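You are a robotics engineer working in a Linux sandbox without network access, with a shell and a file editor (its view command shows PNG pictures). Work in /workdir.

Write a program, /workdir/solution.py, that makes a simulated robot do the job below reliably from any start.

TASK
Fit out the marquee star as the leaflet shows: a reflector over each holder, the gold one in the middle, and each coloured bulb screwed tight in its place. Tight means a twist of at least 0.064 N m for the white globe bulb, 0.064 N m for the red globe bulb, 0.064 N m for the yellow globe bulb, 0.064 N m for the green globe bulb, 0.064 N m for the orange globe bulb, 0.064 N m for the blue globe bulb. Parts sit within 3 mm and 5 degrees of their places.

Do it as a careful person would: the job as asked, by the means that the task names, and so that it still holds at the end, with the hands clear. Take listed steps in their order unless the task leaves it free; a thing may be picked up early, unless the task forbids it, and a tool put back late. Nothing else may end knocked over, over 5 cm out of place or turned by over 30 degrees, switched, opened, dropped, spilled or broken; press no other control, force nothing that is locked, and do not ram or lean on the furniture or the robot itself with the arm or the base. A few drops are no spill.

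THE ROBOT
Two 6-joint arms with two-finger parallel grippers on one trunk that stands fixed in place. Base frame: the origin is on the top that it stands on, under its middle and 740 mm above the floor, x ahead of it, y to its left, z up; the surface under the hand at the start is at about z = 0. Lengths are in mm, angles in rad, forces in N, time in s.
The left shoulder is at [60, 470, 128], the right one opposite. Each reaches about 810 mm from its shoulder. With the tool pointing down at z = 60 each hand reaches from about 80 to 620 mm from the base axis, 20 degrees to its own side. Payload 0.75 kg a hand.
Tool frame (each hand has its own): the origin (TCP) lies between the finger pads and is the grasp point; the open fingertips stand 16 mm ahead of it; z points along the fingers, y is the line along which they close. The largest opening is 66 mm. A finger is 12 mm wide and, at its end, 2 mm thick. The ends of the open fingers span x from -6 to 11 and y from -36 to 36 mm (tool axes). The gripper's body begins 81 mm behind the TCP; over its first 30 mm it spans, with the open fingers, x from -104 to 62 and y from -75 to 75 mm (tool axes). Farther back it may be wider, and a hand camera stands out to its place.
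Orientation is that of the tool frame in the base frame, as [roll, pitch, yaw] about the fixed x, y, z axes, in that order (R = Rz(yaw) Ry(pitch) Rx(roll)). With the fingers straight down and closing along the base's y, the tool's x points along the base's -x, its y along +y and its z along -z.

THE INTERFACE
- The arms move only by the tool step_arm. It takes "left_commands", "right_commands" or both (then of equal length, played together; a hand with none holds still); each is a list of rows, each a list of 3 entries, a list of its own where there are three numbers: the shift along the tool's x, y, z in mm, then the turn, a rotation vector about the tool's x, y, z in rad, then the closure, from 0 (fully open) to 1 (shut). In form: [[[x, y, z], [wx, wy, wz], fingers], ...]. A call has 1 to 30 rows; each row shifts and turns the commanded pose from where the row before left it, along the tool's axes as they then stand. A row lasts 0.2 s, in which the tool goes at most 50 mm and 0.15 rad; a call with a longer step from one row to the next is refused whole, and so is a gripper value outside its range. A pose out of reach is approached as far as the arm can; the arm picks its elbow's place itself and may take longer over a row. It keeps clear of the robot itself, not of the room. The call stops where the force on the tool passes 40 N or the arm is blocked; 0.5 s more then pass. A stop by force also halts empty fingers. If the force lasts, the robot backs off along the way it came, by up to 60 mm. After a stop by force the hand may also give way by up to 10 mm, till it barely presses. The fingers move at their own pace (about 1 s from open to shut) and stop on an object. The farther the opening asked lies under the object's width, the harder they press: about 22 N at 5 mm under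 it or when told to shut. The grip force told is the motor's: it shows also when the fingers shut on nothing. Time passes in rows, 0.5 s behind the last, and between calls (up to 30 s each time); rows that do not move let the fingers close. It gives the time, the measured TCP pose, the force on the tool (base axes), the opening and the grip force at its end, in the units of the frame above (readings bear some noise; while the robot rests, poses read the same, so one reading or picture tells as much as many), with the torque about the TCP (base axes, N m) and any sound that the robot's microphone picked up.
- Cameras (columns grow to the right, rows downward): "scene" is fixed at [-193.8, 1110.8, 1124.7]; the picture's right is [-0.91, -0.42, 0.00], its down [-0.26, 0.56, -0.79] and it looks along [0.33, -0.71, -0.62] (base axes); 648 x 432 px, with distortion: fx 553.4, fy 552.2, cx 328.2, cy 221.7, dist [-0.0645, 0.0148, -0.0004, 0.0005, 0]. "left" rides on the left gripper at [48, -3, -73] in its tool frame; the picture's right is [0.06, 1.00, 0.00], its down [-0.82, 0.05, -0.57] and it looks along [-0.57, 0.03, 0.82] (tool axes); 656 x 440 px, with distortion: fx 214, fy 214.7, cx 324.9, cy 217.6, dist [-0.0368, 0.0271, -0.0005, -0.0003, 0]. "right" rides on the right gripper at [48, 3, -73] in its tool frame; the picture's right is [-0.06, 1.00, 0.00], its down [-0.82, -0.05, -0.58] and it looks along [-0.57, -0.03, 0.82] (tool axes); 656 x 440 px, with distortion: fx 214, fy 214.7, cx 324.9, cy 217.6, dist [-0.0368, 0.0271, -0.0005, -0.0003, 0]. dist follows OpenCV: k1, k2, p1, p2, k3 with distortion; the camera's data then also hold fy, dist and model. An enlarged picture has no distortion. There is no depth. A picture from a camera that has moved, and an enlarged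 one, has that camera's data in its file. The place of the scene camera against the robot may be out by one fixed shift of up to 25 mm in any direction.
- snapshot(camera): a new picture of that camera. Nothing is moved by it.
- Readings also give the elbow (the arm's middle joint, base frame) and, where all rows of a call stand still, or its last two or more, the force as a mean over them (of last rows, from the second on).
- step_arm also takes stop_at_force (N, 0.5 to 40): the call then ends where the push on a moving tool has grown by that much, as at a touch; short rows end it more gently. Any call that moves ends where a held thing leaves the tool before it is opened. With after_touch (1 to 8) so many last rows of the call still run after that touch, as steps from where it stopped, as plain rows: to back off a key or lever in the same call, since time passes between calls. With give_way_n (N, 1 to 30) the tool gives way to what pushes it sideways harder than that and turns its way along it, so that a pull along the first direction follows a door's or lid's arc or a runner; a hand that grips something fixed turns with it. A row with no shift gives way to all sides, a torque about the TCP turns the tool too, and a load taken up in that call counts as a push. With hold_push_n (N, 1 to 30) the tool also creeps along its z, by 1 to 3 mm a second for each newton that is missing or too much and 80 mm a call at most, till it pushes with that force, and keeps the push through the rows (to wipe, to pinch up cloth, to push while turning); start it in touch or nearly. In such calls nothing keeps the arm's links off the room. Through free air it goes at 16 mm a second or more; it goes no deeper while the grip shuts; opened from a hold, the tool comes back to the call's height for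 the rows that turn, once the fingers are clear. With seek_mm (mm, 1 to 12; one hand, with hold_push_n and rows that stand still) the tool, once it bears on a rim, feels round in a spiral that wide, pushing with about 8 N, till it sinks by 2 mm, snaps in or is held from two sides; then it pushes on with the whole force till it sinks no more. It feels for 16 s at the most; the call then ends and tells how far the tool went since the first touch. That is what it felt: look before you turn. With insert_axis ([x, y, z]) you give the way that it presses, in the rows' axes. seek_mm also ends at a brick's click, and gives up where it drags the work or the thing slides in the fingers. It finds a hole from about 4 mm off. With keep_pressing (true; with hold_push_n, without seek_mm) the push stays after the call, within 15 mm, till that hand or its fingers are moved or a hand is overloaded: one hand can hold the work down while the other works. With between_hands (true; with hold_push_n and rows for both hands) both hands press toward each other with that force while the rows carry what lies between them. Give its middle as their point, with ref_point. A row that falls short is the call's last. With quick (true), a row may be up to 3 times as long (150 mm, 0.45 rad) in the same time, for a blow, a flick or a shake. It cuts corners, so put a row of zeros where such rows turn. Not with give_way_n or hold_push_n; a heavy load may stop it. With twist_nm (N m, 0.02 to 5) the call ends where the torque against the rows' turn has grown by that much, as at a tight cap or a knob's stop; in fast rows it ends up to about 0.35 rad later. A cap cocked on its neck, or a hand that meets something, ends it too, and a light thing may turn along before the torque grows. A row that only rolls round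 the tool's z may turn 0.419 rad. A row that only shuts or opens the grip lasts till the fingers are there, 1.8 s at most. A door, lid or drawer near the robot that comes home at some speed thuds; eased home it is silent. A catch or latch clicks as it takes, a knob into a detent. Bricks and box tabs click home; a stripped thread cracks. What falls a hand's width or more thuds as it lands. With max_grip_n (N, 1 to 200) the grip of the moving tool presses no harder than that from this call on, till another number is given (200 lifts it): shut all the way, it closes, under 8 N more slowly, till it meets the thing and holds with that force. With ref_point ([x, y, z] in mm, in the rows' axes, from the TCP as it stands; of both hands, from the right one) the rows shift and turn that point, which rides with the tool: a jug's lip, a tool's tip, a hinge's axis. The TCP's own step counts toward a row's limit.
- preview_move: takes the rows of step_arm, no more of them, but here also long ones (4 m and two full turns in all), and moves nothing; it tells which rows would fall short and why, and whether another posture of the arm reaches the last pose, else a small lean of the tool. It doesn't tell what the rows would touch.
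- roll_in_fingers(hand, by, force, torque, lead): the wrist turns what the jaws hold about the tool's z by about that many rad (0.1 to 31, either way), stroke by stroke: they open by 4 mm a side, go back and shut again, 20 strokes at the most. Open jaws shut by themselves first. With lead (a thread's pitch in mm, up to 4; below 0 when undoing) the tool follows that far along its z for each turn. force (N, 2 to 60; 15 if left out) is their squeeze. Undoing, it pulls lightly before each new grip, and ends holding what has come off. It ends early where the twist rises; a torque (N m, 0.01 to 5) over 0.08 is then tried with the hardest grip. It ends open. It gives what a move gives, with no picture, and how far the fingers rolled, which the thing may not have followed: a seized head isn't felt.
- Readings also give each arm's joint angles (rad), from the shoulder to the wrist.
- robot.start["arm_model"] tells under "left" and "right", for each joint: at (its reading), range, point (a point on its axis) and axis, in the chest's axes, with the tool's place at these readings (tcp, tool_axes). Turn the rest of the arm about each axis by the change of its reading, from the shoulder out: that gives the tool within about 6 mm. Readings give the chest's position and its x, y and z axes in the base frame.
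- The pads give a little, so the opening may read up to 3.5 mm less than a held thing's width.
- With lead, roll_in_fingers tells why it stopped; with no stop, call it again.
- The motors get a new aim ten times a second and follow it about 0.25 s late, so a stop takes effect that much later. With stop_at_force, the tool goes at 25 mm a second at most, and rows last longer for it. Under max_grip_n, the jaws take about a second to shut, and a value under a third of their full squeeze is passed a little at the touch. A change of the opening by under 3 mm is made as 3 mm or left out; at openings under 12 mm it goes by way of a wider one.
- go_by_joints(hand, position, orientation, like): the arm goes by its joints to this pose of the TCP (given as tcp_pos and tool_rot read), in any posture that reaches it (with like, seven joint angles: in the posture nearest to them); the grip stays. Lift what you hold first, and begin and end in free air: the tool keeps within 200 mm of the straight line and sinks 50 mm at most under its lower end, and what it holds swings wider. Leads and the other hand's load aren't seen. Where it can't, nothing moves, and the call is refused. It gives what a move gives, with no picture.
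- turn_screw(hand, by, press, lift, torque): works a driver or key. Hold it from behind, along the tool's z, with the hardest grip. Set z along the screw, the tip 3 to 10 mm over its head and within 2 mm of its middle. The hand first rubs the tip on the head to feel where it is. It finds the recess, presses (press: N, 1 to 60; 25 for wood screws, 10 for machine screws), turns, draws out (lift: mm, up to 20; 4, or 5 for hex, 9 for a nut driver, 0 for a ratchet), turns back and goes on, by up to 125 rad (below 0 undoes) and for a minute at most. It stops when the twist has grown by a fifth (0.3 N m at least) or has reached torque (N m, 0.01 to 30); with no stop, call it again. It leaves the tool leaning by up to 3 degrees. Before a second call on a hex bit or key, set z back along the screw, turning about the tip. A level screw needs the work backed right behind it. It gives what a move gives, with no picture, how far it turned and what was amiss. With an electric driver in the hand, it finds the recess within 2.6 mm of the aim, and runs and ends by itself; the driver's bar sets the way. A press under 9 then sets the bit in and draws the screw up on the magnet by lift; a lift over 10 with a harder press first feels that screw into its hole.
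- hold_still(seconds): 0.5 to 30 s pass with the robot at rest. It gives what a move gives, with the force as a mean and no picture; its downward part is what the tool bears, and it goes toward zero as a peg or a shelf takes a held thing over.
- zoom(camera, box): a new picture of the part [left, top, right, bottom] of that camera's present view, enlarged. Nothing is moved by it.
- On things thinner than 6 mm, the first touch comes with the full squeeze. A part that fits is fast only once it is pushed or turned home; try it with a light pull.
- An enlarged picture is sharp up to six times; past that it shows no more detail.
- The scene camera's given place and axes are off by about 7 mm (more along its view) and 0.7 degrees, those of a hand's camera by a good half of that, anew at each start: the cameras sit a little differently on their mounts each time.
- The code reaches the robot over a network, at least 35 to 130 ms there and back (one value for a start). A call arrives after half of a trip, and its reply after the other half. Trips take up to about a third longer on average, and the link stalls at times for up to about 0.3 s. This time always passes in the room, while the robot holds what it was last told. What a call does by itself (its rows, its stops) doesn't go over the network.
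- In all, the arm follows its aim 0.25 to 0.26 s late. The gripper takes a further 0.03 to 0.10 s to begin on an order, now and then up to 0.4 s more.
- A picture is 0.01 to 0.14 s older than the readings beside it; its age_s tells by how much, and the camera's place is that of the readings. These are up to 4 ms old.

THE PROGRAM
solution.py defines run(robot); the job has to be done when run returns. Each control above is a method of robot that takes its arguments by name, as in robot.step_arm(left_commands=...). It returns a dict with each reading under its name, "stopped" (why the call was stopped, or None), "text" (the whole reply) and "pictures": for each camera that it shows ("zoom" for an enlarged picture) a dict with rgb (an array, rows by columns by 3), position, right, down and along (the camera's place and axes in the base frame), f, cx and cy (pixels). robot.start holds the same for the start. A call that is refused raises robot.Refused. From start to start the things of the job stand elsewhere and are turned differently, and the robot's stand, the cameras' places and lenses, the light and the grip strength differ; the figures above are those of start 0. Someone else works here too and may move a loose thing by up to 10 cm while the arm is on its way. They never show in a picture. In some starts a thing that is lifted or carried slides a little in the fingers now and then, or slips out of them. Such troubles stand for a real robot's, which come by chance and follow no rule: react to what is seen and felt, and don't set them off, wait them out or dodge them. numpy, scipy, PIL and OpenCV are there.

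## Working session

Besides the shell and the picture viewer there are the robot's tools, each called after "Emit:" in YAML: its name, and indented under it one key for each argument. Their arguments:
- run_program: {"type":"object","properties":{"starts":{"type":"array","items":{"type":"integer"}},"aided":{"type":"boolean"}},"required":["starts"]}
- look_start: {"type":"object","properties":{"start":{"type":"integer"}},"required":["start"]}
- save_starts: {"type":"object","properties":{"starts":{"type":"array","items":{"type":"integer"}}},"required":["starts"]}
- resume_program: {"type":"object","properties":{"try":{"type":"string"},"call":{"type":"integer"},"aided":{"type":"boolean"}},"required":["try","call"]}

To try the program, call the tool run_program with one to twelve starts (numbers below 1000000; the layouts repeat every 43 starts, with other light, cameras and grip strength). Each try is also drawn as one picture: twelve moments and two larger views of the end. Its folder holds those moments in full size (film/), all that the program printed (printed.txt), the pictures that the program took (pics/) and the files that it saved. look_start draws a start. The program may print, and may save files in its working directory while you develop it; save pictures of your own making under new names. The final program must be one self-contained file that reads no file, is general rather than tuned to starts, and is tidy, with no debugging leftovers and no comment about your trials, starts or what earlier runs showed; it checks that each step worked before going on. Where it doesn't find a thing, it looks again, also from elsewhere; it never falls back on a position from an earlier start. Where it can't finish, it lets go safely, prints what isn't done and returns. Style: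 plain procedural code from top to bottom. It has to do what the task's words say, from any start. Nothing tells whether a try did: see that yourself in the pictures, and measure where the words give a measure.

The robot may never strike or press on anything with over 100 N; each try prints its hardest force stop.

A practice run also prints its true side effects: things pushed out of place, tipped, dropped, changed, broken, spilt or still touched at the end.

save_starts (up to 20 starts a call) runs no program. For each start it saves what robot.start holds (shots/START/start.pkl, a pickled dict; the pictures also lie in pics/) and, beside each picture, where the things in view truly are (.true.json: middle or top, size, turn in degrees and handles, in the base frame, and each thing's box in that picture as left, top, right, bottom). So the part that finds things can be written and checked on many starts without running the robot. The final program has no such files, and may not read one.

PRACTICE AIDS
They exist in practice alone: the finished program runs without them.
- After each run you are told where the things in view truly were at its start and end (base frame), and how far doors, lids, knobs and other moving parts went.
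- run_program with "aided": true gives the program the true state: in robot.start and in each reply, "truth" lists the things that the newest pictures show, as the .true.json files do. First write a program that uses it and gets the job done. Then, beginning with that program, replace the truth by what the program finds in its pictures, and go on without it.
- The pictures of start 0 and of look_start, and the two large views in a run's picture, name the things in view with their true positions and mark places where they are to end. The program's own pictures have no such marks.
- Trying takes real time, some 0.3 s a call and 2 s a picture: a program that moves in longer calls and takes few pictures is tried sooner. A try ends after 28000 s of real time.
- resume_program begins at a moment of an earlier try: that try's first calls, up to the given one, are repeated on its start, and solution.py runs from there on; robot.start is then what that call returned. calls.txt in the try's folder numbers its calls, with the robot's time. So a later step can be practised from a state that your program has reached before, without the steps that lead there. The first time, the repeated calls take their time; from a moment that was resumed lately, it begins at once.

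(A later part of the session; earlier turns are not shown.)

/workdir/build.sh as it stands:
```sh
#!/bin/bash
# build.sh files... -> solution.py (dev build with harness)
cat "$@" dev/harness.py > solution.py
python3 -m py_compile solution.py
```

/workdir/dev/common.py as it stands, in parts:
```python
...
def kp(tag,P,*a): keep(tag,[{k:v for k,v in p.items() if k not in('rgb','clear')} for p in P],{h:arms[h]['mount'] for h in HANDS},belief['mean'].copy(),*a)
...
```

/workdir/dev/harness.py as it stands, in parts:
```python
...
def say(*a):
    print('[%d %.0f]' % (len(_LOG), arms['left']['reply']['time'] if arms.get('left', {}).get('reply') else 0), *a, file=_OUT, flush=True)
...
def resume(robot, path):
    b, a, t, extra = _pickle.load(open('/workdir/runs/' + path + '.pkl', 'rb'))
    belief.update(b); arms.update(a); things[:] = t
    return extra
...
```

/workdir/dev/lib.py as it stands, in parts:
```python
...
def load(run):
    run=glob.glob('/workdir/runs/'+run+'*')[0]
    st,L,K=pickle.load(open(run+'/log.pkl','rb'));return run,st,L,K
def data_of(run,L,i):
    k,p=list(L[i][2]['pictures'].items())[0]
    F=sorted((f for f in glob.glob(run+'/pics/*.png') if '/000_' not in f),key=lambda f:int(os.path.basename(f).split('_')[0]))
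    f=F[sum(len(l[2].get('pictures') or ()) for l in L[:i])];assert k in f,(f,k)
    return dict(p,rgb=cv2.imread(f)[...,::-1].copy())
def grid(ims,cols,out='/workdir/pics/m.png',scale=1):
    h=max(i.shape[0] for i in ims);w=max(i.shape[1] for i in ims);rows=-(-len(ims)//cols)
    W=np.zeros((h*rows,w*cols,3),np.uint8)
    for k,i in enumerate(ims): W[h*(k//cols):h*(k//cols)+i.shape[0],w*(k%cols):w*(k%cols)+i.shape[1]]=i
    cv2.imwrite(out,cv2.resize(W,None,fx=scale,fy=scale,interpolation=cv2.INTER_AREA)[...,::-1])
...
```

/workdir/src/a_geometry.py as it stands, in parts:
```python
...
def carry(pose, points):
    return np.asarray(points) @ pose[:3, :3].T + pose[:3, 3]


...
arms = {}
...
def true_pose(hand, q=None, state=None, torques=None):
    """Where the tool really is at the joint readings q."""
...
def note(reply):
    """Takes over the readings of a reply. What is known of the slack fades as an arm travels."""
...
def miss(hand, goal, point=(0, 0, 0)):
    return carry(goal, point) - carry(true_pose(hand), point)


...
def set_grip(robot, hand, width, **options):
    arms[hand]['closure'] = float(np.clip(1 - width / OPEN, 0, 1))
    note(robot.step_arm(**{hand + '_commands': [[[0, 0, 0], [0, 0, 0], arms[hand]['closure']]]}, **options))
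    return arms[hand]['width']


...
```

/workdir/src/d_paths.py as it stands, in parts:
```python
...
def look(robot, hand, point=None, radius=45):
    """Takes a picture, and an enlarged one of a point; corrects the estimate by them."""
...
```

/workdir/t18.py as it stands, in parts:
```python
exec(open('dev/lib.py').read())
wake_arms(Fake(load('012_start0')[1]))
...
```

Emit:
run_program:
  starts: [17]
  aided: true

```text
start 17: the program ran to its end; ended at 255 s after 127 calls; force stops 2, the hardest at 53 N; side effects: none; picture: runs/013_start17/film.png
truly, at the start (base frame, mm): gold reflector middle [374.0, 273.0, 20.0], turned -90.0 degrees; silver reflector middle [469.0, 273.0, 20.0], turned -90.0 degrees; silver reflector middle [279.0, 168.0, 20.0], turned -90.0 degrees; silver reflector middle [374.0, 168.0, 20.0], turned -90.0 degrees; silver reflector middle [495.0, 154.0, 20.0], turned 7.0 degrees; silver reflector middle [279.0, 273.0, 20.0], turned -90.0 degrees; white globe bulb middle [374.0, -367.0, 42.0], turned -90.0 degrees; red globe bulb middle [374.0, -262.0, 42.0], turned -90.0 degrees; yellow globe bulb middle [469.0, -367.0, 42.0], turned -90.0 degrees; green globe bulb middle [469.0, -262.0, 42.0], turned -90.0 degrees; orange globe bulb middle [279.0, -262.0, 42.0], turned -90.0 degrees; blue globe bulb middle [409.0, -439.0, 19.0], turned -92.0 degrees; marquee star middle [376.0, -47.0, 32.0], turned -90.0 degrees; black project board middle [374.0, -47.0, 13.0], turned -90.0 degrees; marquee star leaflet middle [648.0, -86.0, 133.0], turned -91.0 degrees
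truly, at the end (base frame, mm): gold reflector middle [351.0, -47.0, 45.0], turned -118.0 degrees; silver reflector middle [469.0, 273.0, 20.0], turned -90.0 degrees; silver reflector middle [374.0, 168.0, 20.0], turned -90.0 degrees; silver reflector middle [495.0, 154.0, 20.0], turned 7.0 degrees; silver reflector middle [279.0, 273.0, 20.0], turned -90.0 degrees; white globe bulb middle [351.0, -48.0, 68.0], turned -53.0 degrees; red globe bulb middle [374.0, -262.0, 42.0], turned -90.0 degrees; yellow globe bulb middle [469.0, -367.0, 42.0], turned -90.0 degrees; green globe bulb middle [469.0, -262.0, 42.0], turned -90.0 degrees; orange globe bulb middle [274.0, -268.0, 44.0], turned -86.0 degrees; blue globe bulb middle [409.0, -439.0, 19.0], turned -92.0 degrees; marquee star middle [376.0, -48.0, 32.0], turned -90.0 degrees; black project board middle [374.0, -47.0, 13.0], turned -90.0 degrees; marquee star leaflet middle [648.0, -86.0, 133.0], turned -91.0 degrees
```

```bash
cd /workdir; cat runs/013_start17/out.txt
```

```text
[13 12] mount True
[13 12] star True
[23 22] mount True
[23 22] world [357.76 -45.09   0.01 379.29 -45.41   0.01]
[24 22] STOPPED step_arm stopped in row 26 (right hand): the force on the tool passed its limit at 53 N (the readings are from after the stop); the commanded pose is now the measured one
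[27 30] refl [[ -0.01   0.     1.  ]
 [375.77 274.51  28.95]] 0.9772727272727273
[32 34] down tcp [376.45 273.87  35.56] miss [0.11 0.16 1.86] F [ 0.8 -1.3  2.8] T [ 0.11  0.15 -0.03] w 66.0 0.0
[32 34] settled tcp [376.45 273.87  35.56] miss [0.11 0.16 1.86] F [ 0.8 -1.3  2.8] T [ 0.11  0.15 -0.03] w 66.0 0.0
[33 36] grip tcp [375.64 274.17  33.65] miss [ 0.92 -0.15  3.76] F [-1.9 -1.2  3.6] T [-0.04 -0.14  0.01] w 49.5 9.1
[33 36] grip [[-0.19 -0.   -0.98]
 [ 1.02  0.36  4.59]]
[34 38] lift tcp [376.86 274.05  96.95] miss  F [ 1.4  0.7 -3.9] T [-0.15 -0.11  0.  ] w 49.5 9.7
[36 38] grip [[-11.4   -0.17 -56.15]
 [  1.77  -0.02   5.36]] [110 122]
[39 41] grip [[-11.24  -0.19 -56.19]
 [  1.59  -0.     5.61]] [118 122]
[42 42] grip [[-11.34  -0.17 -56.17]
 [  1.63  -0.01   5.58]] [118 122]
[42 42] CHECKPOINT hover after call 42
[42 42] hover tcp [355.97 -46.2   57.31] miss [ 1.79  1.11 -2.61] F [ 0.6 -1.5  1.2] T [0.14 0.07 0.  ] w 49.5 9.2
[43 43] hover tcp [357.18 -45.37  55.98] miss [ 0.58  0.28 -1.28] F [-2.4  4.1 -3.6] T [-0.17 -0.08 -0.03] w 49.5 9.4
[44 44] hover tcp [357.63 -45.84  56.68] miss [ 0.13  0.75 -1.98] F [ 3.  -6.4  0.1] T [0.15 0.12 0.02] w 49.5 9.5
[45 45] hover tcp [358.77 -44.99  52.12] miss [-1.02 -0.1   2.58] F [ 6.4 -9.9  0.5] T [0.14 0.14 0.01] w 49.5 9.0
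[46 46] hover tcp [358.   -46.23  57.28] miss [-0.25  1.15 -2.58] F [-1.8  3.9 -3.3] T [-0.14 -0.15  0.  ] w 49.5 9.4
[49 46] watch hover 48
[51 46] grip [[-11.39  -0.18 -56.16]
 [  1.66  -0.02   5.54]] [118 122]
[52 48] down-2 tcp [357.3  -45.01  50.54] miss [ 0.49 -0.11 -0.87] F [  5.9 -10.5   0.9] T [ 0.15  0.11 -0.01] w 49.5 9.9
[53 49] down-7 tcp [357.59 -44.62  43.88] miss [ 0.2  -0.5   0.79] F [ 1.1 -1.5  2.4] T [0.14 0.11 0.03] w 49.5 9.6
[54 49] down-12 tcp [357.42 -44.51  39.24] miss [ 0.36 -0.62  0.43] F [ 1.5 -2.1  3.2] T [ 0.14  0.07 -0.02] w 49.5 9.6
[56 49] watch down 55
[58 49] grip [[-11.15  -0.23 -56.21]
 [  1.69  -0.01   5.51]] [107 122]
[59 51] open tcp [357.56 -44.81  61.24] miss  F [-3.   4.5 -2.3] T [-0.17 -0.06  0.  ] w 59.5 0.0
[61 51] watch open 60
[64 53] seated [[-0.   -0.    1.  ]
 [-0.1  -0.06  1.21]] [117 136]
[66 60] STOPPED step_arm stopped in row 8 (left hand): the force on the tool passed its limit at 51 N (the readings are from after the stop); the commanded pose is now the measured one
[69 68] globe [ 381.66 -363.82   51.03] [ 382.39 -365.2    26.  ]
[73 72] down tcp [ 383.34 -366.22   53.87] miss [-0.95  1.03 -0.47] F [0.9 0.1 3.1] T [-0.09  0.17  0.03] w 66.0 0.0
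[78 75] settled tcp [ 381.21 -366.02   53.07] miss [1.18 0.82 0.33] F [-6.1 -1.3 -1.1] T [ 0.03 -0.14  0.  ] w 66.0 0.0
[79 78] grip tcp [ 382.59 -365.18   52.45] miss [-0.2  -0.02  0.95] F [-2.4 -1.1  0.5] T [-0.02 -0.15  0.01] w 38.1 7.4
[81 78] globe in hand [0.25 0.03 1.18] 0.9696969696969697 world [ 382.43 -365.37   51.32]
[81 78] axis [ 0.08 -0.31 57.3 ]
[82 79] lift tcp [ 382.87 -364.17  102.4 ] miss  F [ 1.1 -0.2 -4.1] T [ 0.06 -0.15  0.  ] w 38.1 7.3
[84 79] globe in hand [0.26 0.02 1.15] 1.0 world [ 382.49 -363.82  101.21]
[87 82] globe in hand [0.31 0.04 1.12] 1.0 world [351.48 -48.93 110.88]
[90 84] globe in hand [0.31 0.01 1.19] 0.8484848484848485 world [358.49 -47.38  91.9 ]
[91 84] hover tcp [358.23 -45.18  55.71] miss [-0.48  0.09 -0.01] F [-6.1 -7.5 -0.8] T [-0.06  0.02  0.  ] w 38.1 6.9
[93 84] watch hover 92
[93 84] CHECKPOINT bulb after call 93
[94 86] down-1 tcp [357.45 -46.21  50.33] miss [0.31 1.12 0.37] F [1.1 2.6 2.6] T [-0.06  0.09  0.04] w 38.2 7.1
[96 86] watch down 95
[97 87] down-5 tcp [358.1  -45.3   47.58] miss [-0.34  0.21 -0.88] F [4.  2.8 9.5] T [-0.14  0.09 -0.07] w 38.2 7.1
[99 87] watch down 98
[100 88] down-9 tcp [358.41 -45.61  45.88] miss [-0.65  0.52 -3.18] F [2.4 0.2 3.5] T [0.   0.28 0.  ] w 37.6 2.5
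[102 88] watch down 101
[103 88] down-13 tcp [358.27 -45.64  44.99] miss [-0.51  0.55 -6.29] F [-0.3 -1.7 11.9] T [-0.12  0.12  0.03] w 36.6 8.3
[105 88] watch down 104
[107 88] globe in hand [ 0.29 -0.05 -2.73] 0.9333333333333333 world [358.34 -45.52  84.84]
[108 88] STOPPED roll_in_fingers the arm has no room for the strokes
[108 125] time: 125.2
left_tcp_pos: [319.5, 42.7, 148.9]
left_tool_rot: [-0.276, -1.333, 2.157]
left_ft_force: [0.7, -0.3, 0.2]
left_torque: [-0.02, 0.01, -0.05]
left_grip_width: 59.5
left_grasp_force: 0.1
left_joint angles: [0.876, 0.445, 0.0, 2.241, 2.752, 1.379, 0.105]
left_elbow: [176.8, 329.1, 373.1]
right_tcp_pos: [354.6, -57.2, 84.8]
right_tool_rot: [-3.107, 0.046, 1.506]
right_ft_force: [1.4, 0.9, 2.7]
right_torque: [0.07, 0.04, 0.01]
right_grip_width: 38.1
right_grasp_force: 7.8
right_joint angles: [0.949, 0.621, 0.0, 1.126, 0.005, 1.45, 2.583]
right_elbow: [190.0, -289.1, 337.0]
chest position: [0.0, -0.1, 128.0]
chest axes: [[1.0, 0.0, 0.0], [0.0, 1.0, 0.0], [0.0, 0.0, 1.0]]
stops so far: 2, the hardest at 53 N
fingers rolled: 3.526
strokes: 5
stopped: the arm has no room for the strokes
[108 125] rolled tcp [358.94 -47.32  45.78] miss [-1.18  2.24  5.92] F [1.4 0.9 2.7] T [0.07 0.04 0.01] w 38.1 7.8
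[110 125] watch rolled 109
[112 125] globe in hand [ 2.26  0.05 -0.55] 0.875 world [358.73 -44.76  83.55]
[113 180] time: 180.4
left_tcp_pos: [319.5, 42.7, 149.1]
left_tool_rot: [-0.276, -1.333, 2.157]
left_ft_force: [-0.3, -0.6, 0.0]
left_mean force: [0.11, -0.2, 0.06]
left_torque: [-0.04, 0.02, 0.01]
left_grip_width: 59.5
left_grasp_force: 0.1
left_joint angles: [0.876, 0.445, 0.0, 2.241, 2.752, 1.379, 0.105]
l
[113 180] rolled tcp [359.09 -45.49  47.26] miss [-1.33  0.4   4.44] F [ 0.1  0.5 -0.5] T [ 0.04  0.03 -0.02] w 66.0 0.0
[115 180] watch rolled 114
[117 180] globe in hand [ 0.83 -0.38  2.98] 0.875 world [358.79 -44.56  81.1 ]
[118 223] time: 223.2
left_tcp_pos: [319.5, 42.7, 149.2]
left_tool_rot: [-0.276, -1.333, 2.157]
left_ft_force: [0.5, 0.2, 0.3]
left_mean force: [0.15, -0.2, -0.05]
left_torque: [0.0, 0.03, -0.03]
left_grip_width: 59.5
left_grasp_force: 0.1
left_joint angles: [0.876, 0.445, 0.0, 2.241, 2.752, 1.379, 0.105]
lef
[118 223] rolled tcp [358.49 -46.23  45.  ] miss [-0.74  1.14  6.7 ] F [-1.1 -3.1 -0.8] T [ 0.01 -0.01 -0.04] w 59.0 0.1
[120 223] watch rolled 119
[122 223] globe in hand [ 0.24 -0.15  3.43] 0.875 world [358.52 -44.94  78.55]
[123 223] STOPPED roll_in_fingers the twist at the wrist rose to the torque asked for
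[123 255] time: 254.7
left_tcp_pos: [319.5, 42.7, 149.2]
left_tool_rot: [-0.276, -1.333, 2.157]
left_ft_force: [-0.1, 0.3, 0.3]
left_mean force: [-0.14, -0.18, -0.11]
left_torque: [-0.02, 0.02, 0.02]
left_grip_width: 59.5
left_grasp_force: 0.1
left_joint angles: [0.876, 0.445, 0.0, 2.241, 2.752, 1.379, 0.105]
[123 255] rolled tcp [358.96 -46.03  44.88] miss [-1.2   0.95  6.82] F [1.7 2.6 1.2] T [-0.11  0.12  0.  ] w 58.0 0.1
[125 255] watch rolled 124
[127 255] globe in hand [ 1.04 -0.06  4.59] 0.9166666666666666 world [358.22 -44.86  77.38]
```

View /workdir/runs/013_start17/film.png

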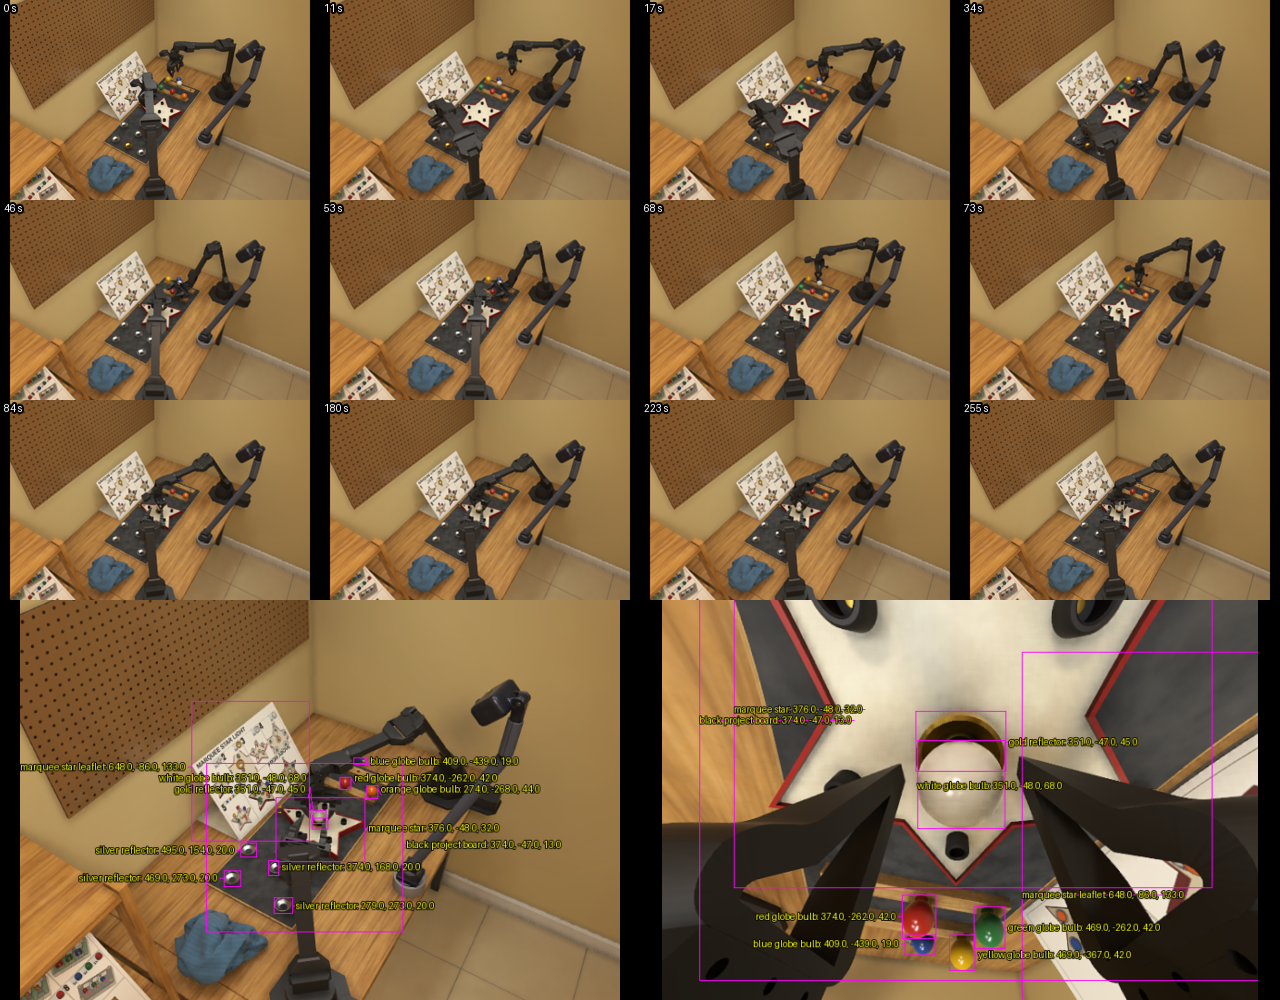

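```bash
cd /workdir; cat > v1.py <<'EOF'
exec(open('dev/lib.py').read())
run,st,L,K=load(sys.argv[1]);cols=int(sys.argv[2]);sc=float(sys.argv[3]);ims=[]
for i in map(int,sys.argv[4:]):
    im=data_of(run,L,i)['rgb'];cv2.putText(im,str(i),(5,25),0,.9,(0,255,0),2);ims.append(im)
grid(ims,cols,scale=sc)
EOF
python3 v1.py 013_start17 3 .75 41 50 57 92 95 98 104 109 114 119 124 106; python3 - <<'EOF'
exec(open('/workdir/dev/lib.py').read())
run,st,L,K=load('013_start17')
for i in (107,112,117,122): print(L[i][1],{k:v for k,v in L[i][2].items() if not k.startswith(('left','chest')) and k!='text'},L[i][2]['text'][-200:])
EOF
```

```text
{'hand': 'right', 'by': 6.28, 'force': 8, 'torque': 0.075, 'lead': 2.54} {'stopped': 'the arm has no room for the strokes', 'time': 125.2, 'right_tcp_pos': [354.6, -57.2, 84.8], 'right_tool_rot': [-3.107, 0.046, 1.506], 'right_ft_force': [1.4, 0.9, 2.7], 'right_torque': [0.07, 0.04, 0.01], 'right_grip_width': 38.1, 'right_grasp_force': 7.8, 'right_joint angles': [0.949, 0.621, 0.0, 1.126, 0.005, 1.45, 2.583], 'right_elbow': [190.0, -289.1, 337.0], 'stops so far': '2, the hardest at 53 N', 'fingers rolled': 3.526, 'strokes': 5, 'truth': [{'name': 'gold reflector', 'centre': [352.0, -47.0, 45.0], 'size': [50.0, 50.0, 17.0], 'yaw': -118.0, 'tilt': 0, 'foot_top_z': [36.0, 53.0]}, {'name': 'silver reflector', 'centre': [469.0, 273.0, 20.0], 'size': [50.0, 50.0, 17.0], 'yaw': -90.0, 'tilt': 0, 'foot_top_z': [11.0, 28.0]}, {'name': 'silver reflector', 'centre': [374.0, 168.0, 20.0], 'size': [50.0, 50.0, 17.0], 'yaw': -90.0, 'tilt': 0, 'foot_top_z': [11.0, 28.0]}, {'name': 'silver reflector', 'centre': [495.0, 154.0, 20.0], 'size': [50.0, 50.0, 17.0], 'yaw': 7.0, 'tilt': 0, 'foot_top_z': [11.0, 28.0]}, {'name': 'silver reflector', 'centre': [279.0, 273.0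, 20.0], 'size': [50.0, 50.0, 17.0], 'yaw': -90.0, 'tilt': 0, 'foot_top_z': [11.0, 28.0]}, {'name': 'white globe bulb', 'centre': [352.0, -47.0, 74.0], 'size': [39.0, 39.0, 55.0], 'yaw': 110.0, 'tilt': 0, 'foot_top_z': [46.0, 101.0]}, {'name': 'red globe bulb', 'centre': [374.0, -262.0, 42.0], 'size': [39.0, 39.0, 55.0], 'yaw': -90.0, 'tilt': 0, 'foot_top_z': [14.0, 69.0]}, {'name': 'yellow globe bulb', 'centre': [469.0, -367.0, 42.0], 'size': [39.0, 39.0, 55.0], 'yaw': -90.0, 'tilt': 0, 'foot_top_z': [14.0, 69.0]}, {'name': 'green globe bulb', 'centre': [469.0, -262.0, 42.0], 'size': [39.0, 39.0, 55.0], 'yaw': -90.0, 'tilt': 0, 'foot_top_z': [14.0, 69.0]}, {'name': 'orange globe bulb', 'centre': [274.0, -268.0, 44.0], 'size': [39.0, 39.0, 55.0], 'yaw': -86.0, 'tilt': 21, 'foot_top_z': [8.0, 80.0]}, {'name': 'blue globe bulb', 'centre': [409.0, -439.0, 19.0], 'size': [39.0, 39.0, 55.0], 'yaw': -92.0, 'tilt': 90, 'foot_top_z': [-4.0, 42.0]}, {'name': 'marquee star', 'centre': [376.0, -47.0, 32.0], 'size': [291.0, 296.0, 41.0], 'yaw': -90.0, 'tilt': 0, 'foot_top_z': [11.0, 52.0]}, {'name': 'black project board', 'centre': [374.0, -47.0, 13.0], 'size': [740.0, 320.0, 26.0], 'yaw': -90.0, 'tilt': 0, 'foot_top_z': [0.0, 26.0]}, {'name': 'marquee star leaflet', 'centre': [648.0, -86.0, 133.0], 'size': [420.0, 193.0, 265.0], 'yaw': -91.0, 'tilt': 0, 'foot_top_z': [0.0, 265.0]}], 'pictures': {}} n: [0.0, -0.1, 128.0]
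chest axes: [[1.0, 0.0, 0.0], [0.0, 1.0, 0.0], [0.0, 0.0, 1.0]]
stops so far: 2, the hardest at 53 N
fingers rolled: 3.526
strokes: 5
stopped: the arm has no room for the strokes
{'hand': 'right', 'by': 6.28, 'force': 8, 'torque': 0.075, 'lead': 2.54} {'stopped': None, 'time': 180.4, 'right_tcp_pos': [355.1, -55.4, 86.1], 'right_tool_rot': [-3.1, 0.046, 1.543], 'right_ft_force': [0.1, 0.5, -0.5], 'right_mean force': [1.09, 2.09, 0.17], 'right_torque': [0.04, 0.03, -0.02], 'right_grip_width': 66.0, 'right_grasp_force': 0.0, 'right_joint angles': [0.948, 0.63, 0.0, 1.108, 0.009, 1.463, 2.546], 'right_elbow': [191.2, -287.0, 335.0], 'stops so far': '2, the hardest at 53 N', 'fingers rolled': 6.283, 'strokes': 4, 'truth': [{'name': 'gold reflector', 'centre': [352.0, -47.0, 45.0], 'size': [50.0, 50.0, 17.0], 'yaw': -118.0, 'tilt': 0, 'foot_top_z': [36.0, 53.0]}, {'name': 'silver reflector', 'centre': [469.0, 273.0, 20.0], 'size': [50.0, 50.0, 17.0], 'yaw': -90.0, 'tilt': 0, 'foot_top_z': [11.0, 28.0]}, {'name': 'silver reflector', 'centre': [374.0, 168.0, 20.0], 'size': [50.0, 50.0, 17.0], 'yaw': -90.0, 'tilt': 0, 'foot_top_z': [11.0, 28.0]}, {'name': 'silver reflector', 'centre': [495.0, 154.0, 20.0], 'size': [50.0, 50.0, 17.0], 'yaw': 7.0, 'tilt': 0, 'foot_top_z': [11.0, 28.0]}, {'name': 'silver reflector', 'centre': [279.0, 273.0, 20.0], 'size': [50.0, 50.0, 17.0], 'yaw': -90.0, 'tilt': 0, 'foot_top_z': [11.0, 28.0]}, {'name': 'white globe bulb', 'centre': [352.0, -47.0, 71.0], 'size': [39.0, 39.0, 55.0], 'yaw': 109.0, 'tilt': 0, 'foot_top_z': [44.0, 99.0]}, {'name': 'red globe bulb', 'centre': [374.0, -262.0, 42.0], 'size': [39.0, 39.0, 55.0], 'yaw': -90.0, 'tilt': 0, 'foot_top_z': [14.0, 69.0]}, {'name': 'yellow globe bulb', 'centre': [469.0, -367.0, 42.0], 'size': [39.0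, 39.0, 55.0], 'yaw': -90.0, 'tilt': 0, 'foot_top_z': [14.0, 69.0]}, {'name': 'green globe bulb', 'centre': [469.0, -262.0, 42.0], 'size': [39.0, 39.0, 55.0], 'yaw': -90.0, 'tilt': 0, 'foot_top_z': [14.0, 69.0]}, {'name': 'orange globe bulb', 'centre': [274.0, -268.0, 44.0], 'size': [39.0, 39.0, 55.0], 'yaw': -86.0, 'tilt': 21, 'foot_top_z': [8.0, 80.0]}, {'name': 'blue globe bulb', 'centre': [409.0, -439.0, 19.0], 'size': [39.0, 39.0, 55.0], 'yaw': -92.0, 'tilt': 90, 'foot_top_z': [-4.0, 42.0]}, {'name': 'marquee star', 'centre': [376.0, -47.0, 32.0], 'size': [291.0, 296.0, 41.0], 'yaw': -90.0, 'tilt': 0, 'foot_top_z': [11.0, 52.0]}, {'name': 'black project board', 'centre': [374.0, -47.0, 13.0], 'size': [740.0, 320.0, 26.0], 'yaw': -90.0, 'tilt': 0, 'foot_top_z': [0.0, 26.0]}, {'name': 'marquee star leaflet', 'centre': [648.0, -86.0, 133.0], 'size': [420.0, 193.0, 265.0], 'yaw': -91.0, 'tilt': 0, 'foot_top_z': [0.0, 265.0]}], 'pictures': {}} t_elbow: [191.2, -287.0, 335.0]
chest position: [0.0, -0.1, 128.0]
chest axes: [[1.0, 0.0, 0.0], [0.0, 1.0, 0.0], [0.0, 0.0, 1.0]]
stops so far: 2, the hardest at 53 N
fingers rolled: 6.283
strokes: 4
{'hand': 'right', 'by': 6.28, 'force': 8, 'torque': 0.075, 'lead': 2.54} {'stopped': None, 'time': 223.2, 'right_tcp_pos': [354.4, -55.8, 84.0], 'right_tool_rot': [-3.106, 0.054, 1.389], 'right_ft_force': [-1.1, -3.1, -0.8], 'right_mean force': [-2.05, -3.39, -1.07], 'right_torque': [0.01, -0.01, -0.04], 'right_grip_width': 59.0, 'right_grasp_force': 0.1, 'right_joint angles': [0.949, 0.632, 0.0, 1.11, 0.009, 1.461, 2.7], 'right_elbow': [191.2, -287.0, 335.0], 'stops so far': '2, the hardest at 53 N', 'fingers rolled': 6.283, 'strokes': 4, 'truth': [{'name': 'gold reflector', 'centre': [351.0, -47.0, 45.0], 'size': [50.0, 50.0, 17.0],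 'yaw': -118.0, 'tilt': 0, 'foot_top_z': [36.0, 53.0]}, {'name': 'silver reflector', 'centre': [469.0, 273.0, 20.0], 'size': [50.0, 50.0, 17.0], 'yaw': -90.0, 'tilt': 0, 'foot_top_z': [11.0, 28.0]}, {'name': 'silver reflector', 'centre': [374.0, 168.0, 20.0], 'size': [50.0, 50.0, 17.0], 'yaw': -90.0, 'tilt': 0, 'foot_top_z': [11.0, 28.0]}, {'name': 'silver reflector', 'centre': [495.0, 154.0, 20.0], 'size': [50.0, 50.0, 17.0], 'yaw': 7.0, 'tilt': 0, 'foot_top_z': [11.0, 28.0]}, {'name': 'silver reflector', 'centre': [279.0, 273.0, 20.0], 'size': [50.0, 50.0, 17.0], 'yaw': -90.0, 'tilt': 0, 'foot_top_z': [11.0, 28.0]}, {'name': 'white globe bulb', 'centre': [351.0, -48.0, 69.0], 'size': [39.0, 39.0, 55.0], 'yaw': 111.0, 'tilt': 0, 'foot_top_z': [41.0, 96.0]}, {'name': 'red globe bulb', 'centre': [374.0, -262.0, 42.0], 'size': [39.0, 39.0, 55.0], 'yaw': -90.0, 'tilt': 0, 'foot_top_z': [14.0, 69.0]}, {'name': 'yellow globe bulb', 'centre': [469.0, -367.0, 42.0], 'size': [39.0, 39.0, 55.0], 'yaw': -90.0, 'tilt': 0, 'foot_top_z': [14.0, 69.0]}, {'name': 'green globe bulb', 'centre': [469.0, -262.0, 42.0], 'size': [39.0, 39.0, 55.0], 'yaw': -90.0, 'tilt': 0, 'foot_top_z': [14.0, 69.0]}, {'name': 'orange globe bulb', 'centre': [274.0, -268.0, 44.0], 'size': [39.0, 39.0, 55.0], 'yaw': -86.0, 'tilt': 21, 'foot_top_z': [8.0, 80.0]}, {'name': 'blue globe bulb', 'centre': [409.0, -439.0, 19.0], 'size': [39.0, 39.0, 55.0], 'yaw': -92.0, 'tilt': 90, 'foot_top_z': [-4.0, 42.0]}, {'name': 'marquee star', 'centre': [376.0, -48.0, 32.0], 'size': [291.0, 296.0, 41.0], 'yaw': -90.0, 'tilt': 0, 'foot_top_z': [11.0, 52.0]}, {'name': 'black project board', 'centre': [374.0, -47.0, 13.0], 'size': [740.0, 320.0, 26.0], 'yaw': -90.0, 'tilt': 0, 'foot_top_z': [0.0, 26.0]}, {'name': 'marquee star leaflet',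 'centre': [648.0, -86.0, 133.0], 'size': [420.0, 193.0, 265.0], 'yaw': -91.0, 'tilt': 0, 'foot_top_z': [0.0, 265.0]}], 'pictures': {}} t_elbow: [191.2, -287.0, 335.0]
chest position: [0.0, -0.1, 128.0]
chest axes: [[1.0, 0.0, 0.0], [0.0, 1.0, 0.0], [0.0, 0.0, 1.0]]
stops so far: 2, the hardest at 53 N
fingers rolled: 6.283
strokes: 4
{'hand': 'right', 'by': 6.28, 'force': 8, 'torque': 0.075, 'lead': 2.54} {'stopped': 'the twist at the wrist rose to the torque asked for', 'time': 254.7, 'right_tcp_pos': [354.8, -56.3, 83.9], 'right_tool_rot': [-3.082, 0.028, 1.993], 'right_ft_force': [1.7, 2.6, 1.2], 'right_mean force': [1.88, 2.88, 1.02], 'right_torque': [-0.11, 0.12, 0.0], 'right_grip_width': 58.0, 'right_grasp_force': 0.1, 'right_joint angles': [0.949, 0.632, 0.0, 1.11, 0.007, 1.463, 2.098], 'right_elbow': [191.2, -287.0, 335.0], 'stops so far': '2, the hardest at 53 N', 'fingers rolled': 2.234, 'strokes': 3, 'truth': [{'name': 'gold reflector', 'centre': [351.0, -47.0, 45.0], 'size': [50.0, 50.0, 17.0], 'yaw': -118.0, 'tilt': 0, 'foot_top_z': [36.0, 53.0]}, {'name': 'silver reflector', 'centre': [469.0, 273.0, 20.0], 'size': [50.0, 50.0, 17.0], 'yaw': -90.0, 'tilt': 0, 'foot_top_z': [11.0, 28.0]}, {'name': 'silver reflector', 'centre': [374.0, 168.0, 20.0], 'size': [50.0, 50.0, 17.0], 'yaw': -90.0, 'tilt': 0, 'foot_top_z': [11.0, 28.0]}, {'name': 'silver reflector', 'centre': [495.0, 154.0, 20.0], 'size': [50.0, 50.0, 17.0], 'yaw': 7.0, 'tilt': 0, 'foot_top_z': [11.0, 28.0]}, {'name': 'silver reflector', 'centre': [279.0, 273.0, 20.0], 'size': [50.0, 50.0, 17.0], 'yaw': -90.0, 'tilt': 0, 'foot_top_z': [11.0, 28.0]}, {'name': 'white globe bulb', 'centre': [351.0, -48.0, 68.0], 'size': [39.0, 39.0, 55.0], 'yaw': -53.0, 'tilt': 0, 'foot_top_z': [40.0, 95.0]}, {'name': 'red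 globe bulb', 'centre': [374.0, -262.0, 42.0], 'size': [39.0, 39.0, 55.0], 'yaw': -90.0, 'tilt': 0, 'foot_top_z': [14.0, 69.0]}, {'name': 'yellow globe bulb', 'centre': [469.0, -367.0, 42.0], 'size': [39.0, 39.0, 55.0], 'yaw': -90.0, 'tilt': 0, 'foot_top_z': [14.0, 69.0]}, {'name': 'green globe bulb', 'centre': [469.0, -262.0, 42.0], 'size': [39.0, 39.0, 55.0], 'yaw': -90.0, 'tilt': 0, 'foot_top_z': [14.0, 69.0]}, {'name': 'orange globe bulb', 'centre': [274.0, -268.0, 44.0], 'size': [39.0, 39.0, 55.0], 'yaw': -86.0, 'tilt': 21, 'foot_top_z': [8.0, 80.0]}, {'name': 'blue globe bulb', 'centre': [409.0, -439.0, 19.0], 'size': [39.0, 39.0, 55.0], 'yaw': -92.0, 'tilt': 90, 'foot_top_z': [-4.0, 42.0]}, {'name': 'marquee star', 'centre': [376.0, -48.0, 32.0], 'size': [291.0, 296.0, 41.0], 'yaw': -90.0, 'tilt': 0, 'foot_top_z': [11.0, 52.0]}, {'name': 'black project board', 'centre': [374.0, -47.0, 13.0], 'size': [740.0, 320.0, 26.0], 'yaw': -90.0, 'tilt': 0, 'foot_top_z': [0.0, 26.0]}, {'name': 'marquee star leaflet', 'centre': [648.0, -86.0, 133.0], 'size': [420.0, 193.0, 265.0], 'yaw': -91.0, 'tilt': 0, 'foot_top_z': [0.0, 265.0]}], 'pictures': {}} 28.0]
chest axes: [[1.0, 0.0, 0.0], [0.0, 1.0, 0.0], [0.0, 0.0, 1.0]]
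stops so far: 2, the hardest at 53 N
fingers rolled: 2.234
strokes: 3
stopped: the twist at the wrist rose to the torque asked for
```

View /workdir/pics/m.png

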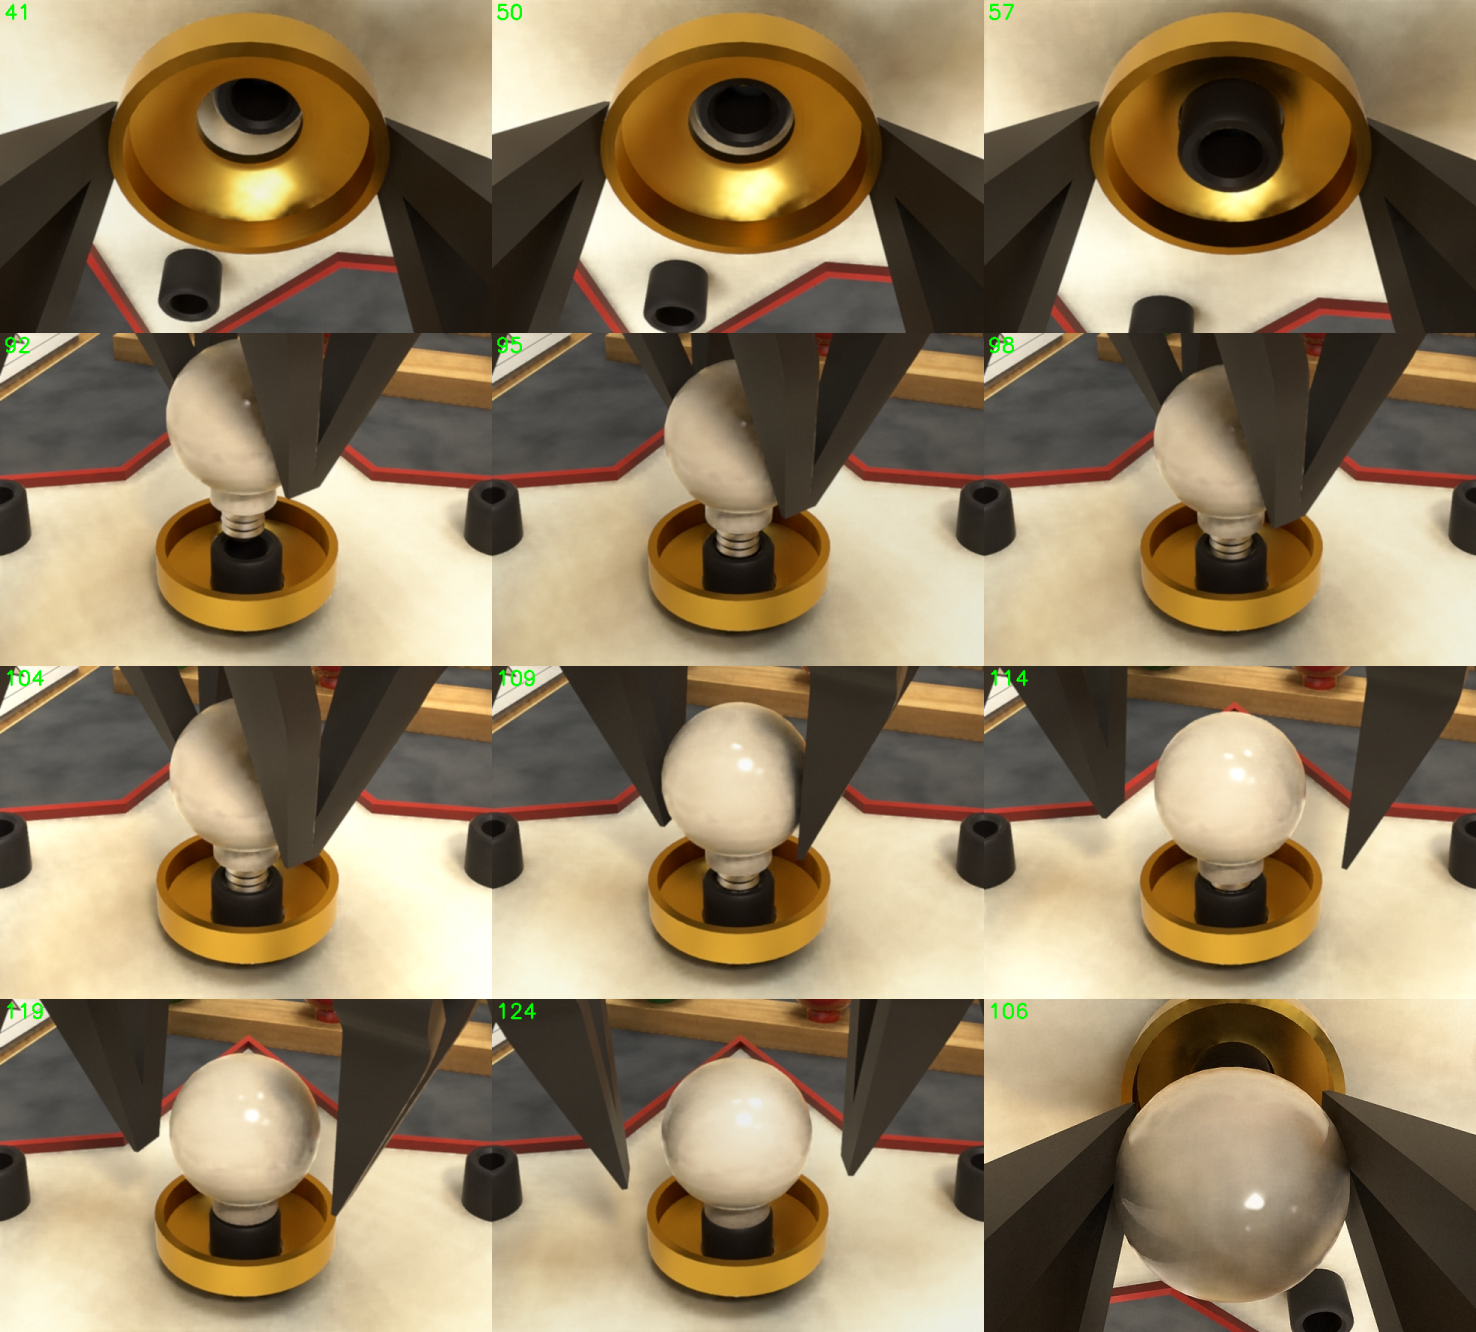

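```bash
cd /workdir; cat >> dev/common.py <<'EOF'
def rep(hand,tag,goal=None,pt=(0,0,0)):
    r=arms[hand]['reply'];say(tag,'tcp',carry(true_pose(hand),pt),'miss',miss(hand,goal,pt) if goal is not None else '','F',np.array(r[hand+'_ft_force']),'T',np.array(r[hand+'_torque']),'w',r[hand+'_grip_width'],r[hand+'_grasp_force'],r.get('sound',''))
def watch(robot,hand,pt,tag,radius=35):
    P=look(robot,hand,pt,radius);kp(tag,P);say('watch',tag,P[1]['call'])
def tru(r,name):
    return [(t['centre'],t['yaw'],t['tilt']) for t in r.get('truth',[]) if t['name'].startswith(name)]
EOF
cat > dev/e4.py <<'EOF'

def run(robot):
    resume(robot,'013_start17/cp_bulb');note(robot.start);h='right'
    def row(a,c,n=1,**o):
        r=note(robot.step_arm(right_commands=[[[0,0,0],[0,0,a/n],c]]*n+[[[0,0,0],[0,0,0],c]]*3,**o))
        say('%.3f'%a,'q6 %.3f'%r['right_joint angles'][6],'T',r['right_torque'][2],'w',r['right_grip_width'],r['right_grasp_force'],tru(r,'white'),tru(r,'marquee star')[:1],[(k,v) for k,v in r.items() if not k.startswith(('left','right','chest','text','truth','time','pict','stop'))]);return r
    row(-2.5,0.1,7)
    for F in (2,4,8,16,200):
        say('F',F);set_grip(robot,h,0,max_grip_n=F)
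        for a in (0,.01,.01,.01,.02,.02,.03,.05,.05,.1,.1,.1,.2): row(a,1)
        row(-0.02,1);set_grip(robot,h,55);row(0,arms[h]['closure']);row(-.5,arms[h]['closure'],2)
    set_grip(robot,h,0)
    for a in range(8): row(.3,1,3)
EOF
./build.sh src/*.py dev/common.py dev/e4.py; tail -8 runs/013_start17/calls.txt
```

```text
120 223.4 s zoom
121 223.5 s snapshot
122 223.6 s zoom
123 254.7 s roll_in_fingers
124 254.8 s snapshot
125 254.9 s zoom
126 255.0 s snapshot
127 255.2 s zoom
```

Emit:
resume_program:
  try: "013_start17"
  call: 127
  aided: true

```text
start 17: the program ran to its end; ended at 400 s after 100 calls; force stops 2, the hardest at 53 N; side effects: star bulb white is still touched; picture: runs/014_start17/film.png
truly, at the start (base frame, mm): gold reflector middle [374.0, 273.0, 20.0], turned -90.0 degrees; silver reflector middle [469.0, 273.0, 20.0], turned -90.0 degrees; silver reflector middle [279.0, 168.0, 20.0], turned -90.0 degrees; silver reflector middle [374.0, 168.0, 20.0], turned -90.0 degrees; silver reflector middle [495.0, 154.0, 20.0], turned 7.0 degrees; silver reflector middle [279.0, 273.0, 20.0], turned -90.0 degrees; white globe bulb middle [374.0, -367.0, 42.0], turned -90.0 degrees; red globe bulb middle [374.0, -262.0, 42.0], turned -90.0 degrees; yellow globe bulb middle [469.0, -367.0, 42.0], turned -90.0 degrees; green globe bulb middle [469.0, -262.0, 42.0], turned -90.0 degrees; orange globe bulb middle [279.0, -262.0, 42.0], turned -90.0 degrees; blue globe bulb middle [409.0, -439.0, 19.0], turned -92.0 degrees; marquee star middle [376.0, -47.0, 32.0], turned -90.0 degrees; black project board middle [374.0, -47.0, 13.0], turned -90.0 degrees; marquee star leaflet middle [648.0, -86.0, 133.0],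 turned -91.0 degrees
truly, at the end (base frame, mm): gold reflector middle [349.0, -68.0, 45.0], turned -124.0 degrees; silver reflector middle [469.0, 273.0, 20.0], turned -90.0 degrees; silver reflector middle [279.0, 168.0, 20.0], turned -90.0 degrees; silver reflector middle [374.0, 168.0, 20.0], turned -90.0 degrees; silver reflector middle [495.0, 154.0, 20.0], turned 7.0 degrees; silver reflector middle [279.0, 273.0, 20.0], turned -90.0 degrees; white globe bulb middle [349.0, -68.0, 68.0], turned -53.0 degrees; red globe bulb middle [374.0, -262.0, 42.0], turned -90.0 degrees; yellow globe bulb middle [469.0, -367.0, 42.0], turned -90.0 degrees; green globe bulb middle [469.0, -262.0, 42.0], turned -90.0 degrees; orange globe bulb middle [274.0, -268.0, 44.0], turned -86.0 degrees; blue globe bulb middle [409.0, -439.0, 19.0], turned -92.0 degrees; marquee star middle [373.0, -71.0, 32.0], turned -97.0 degrees; black project board middle [374.0, -47.0, 13.0], turned -90.0 degrees; marquee star leaflet middle [648.0, -86.0, 133.0], turned -91.0 degrees
```

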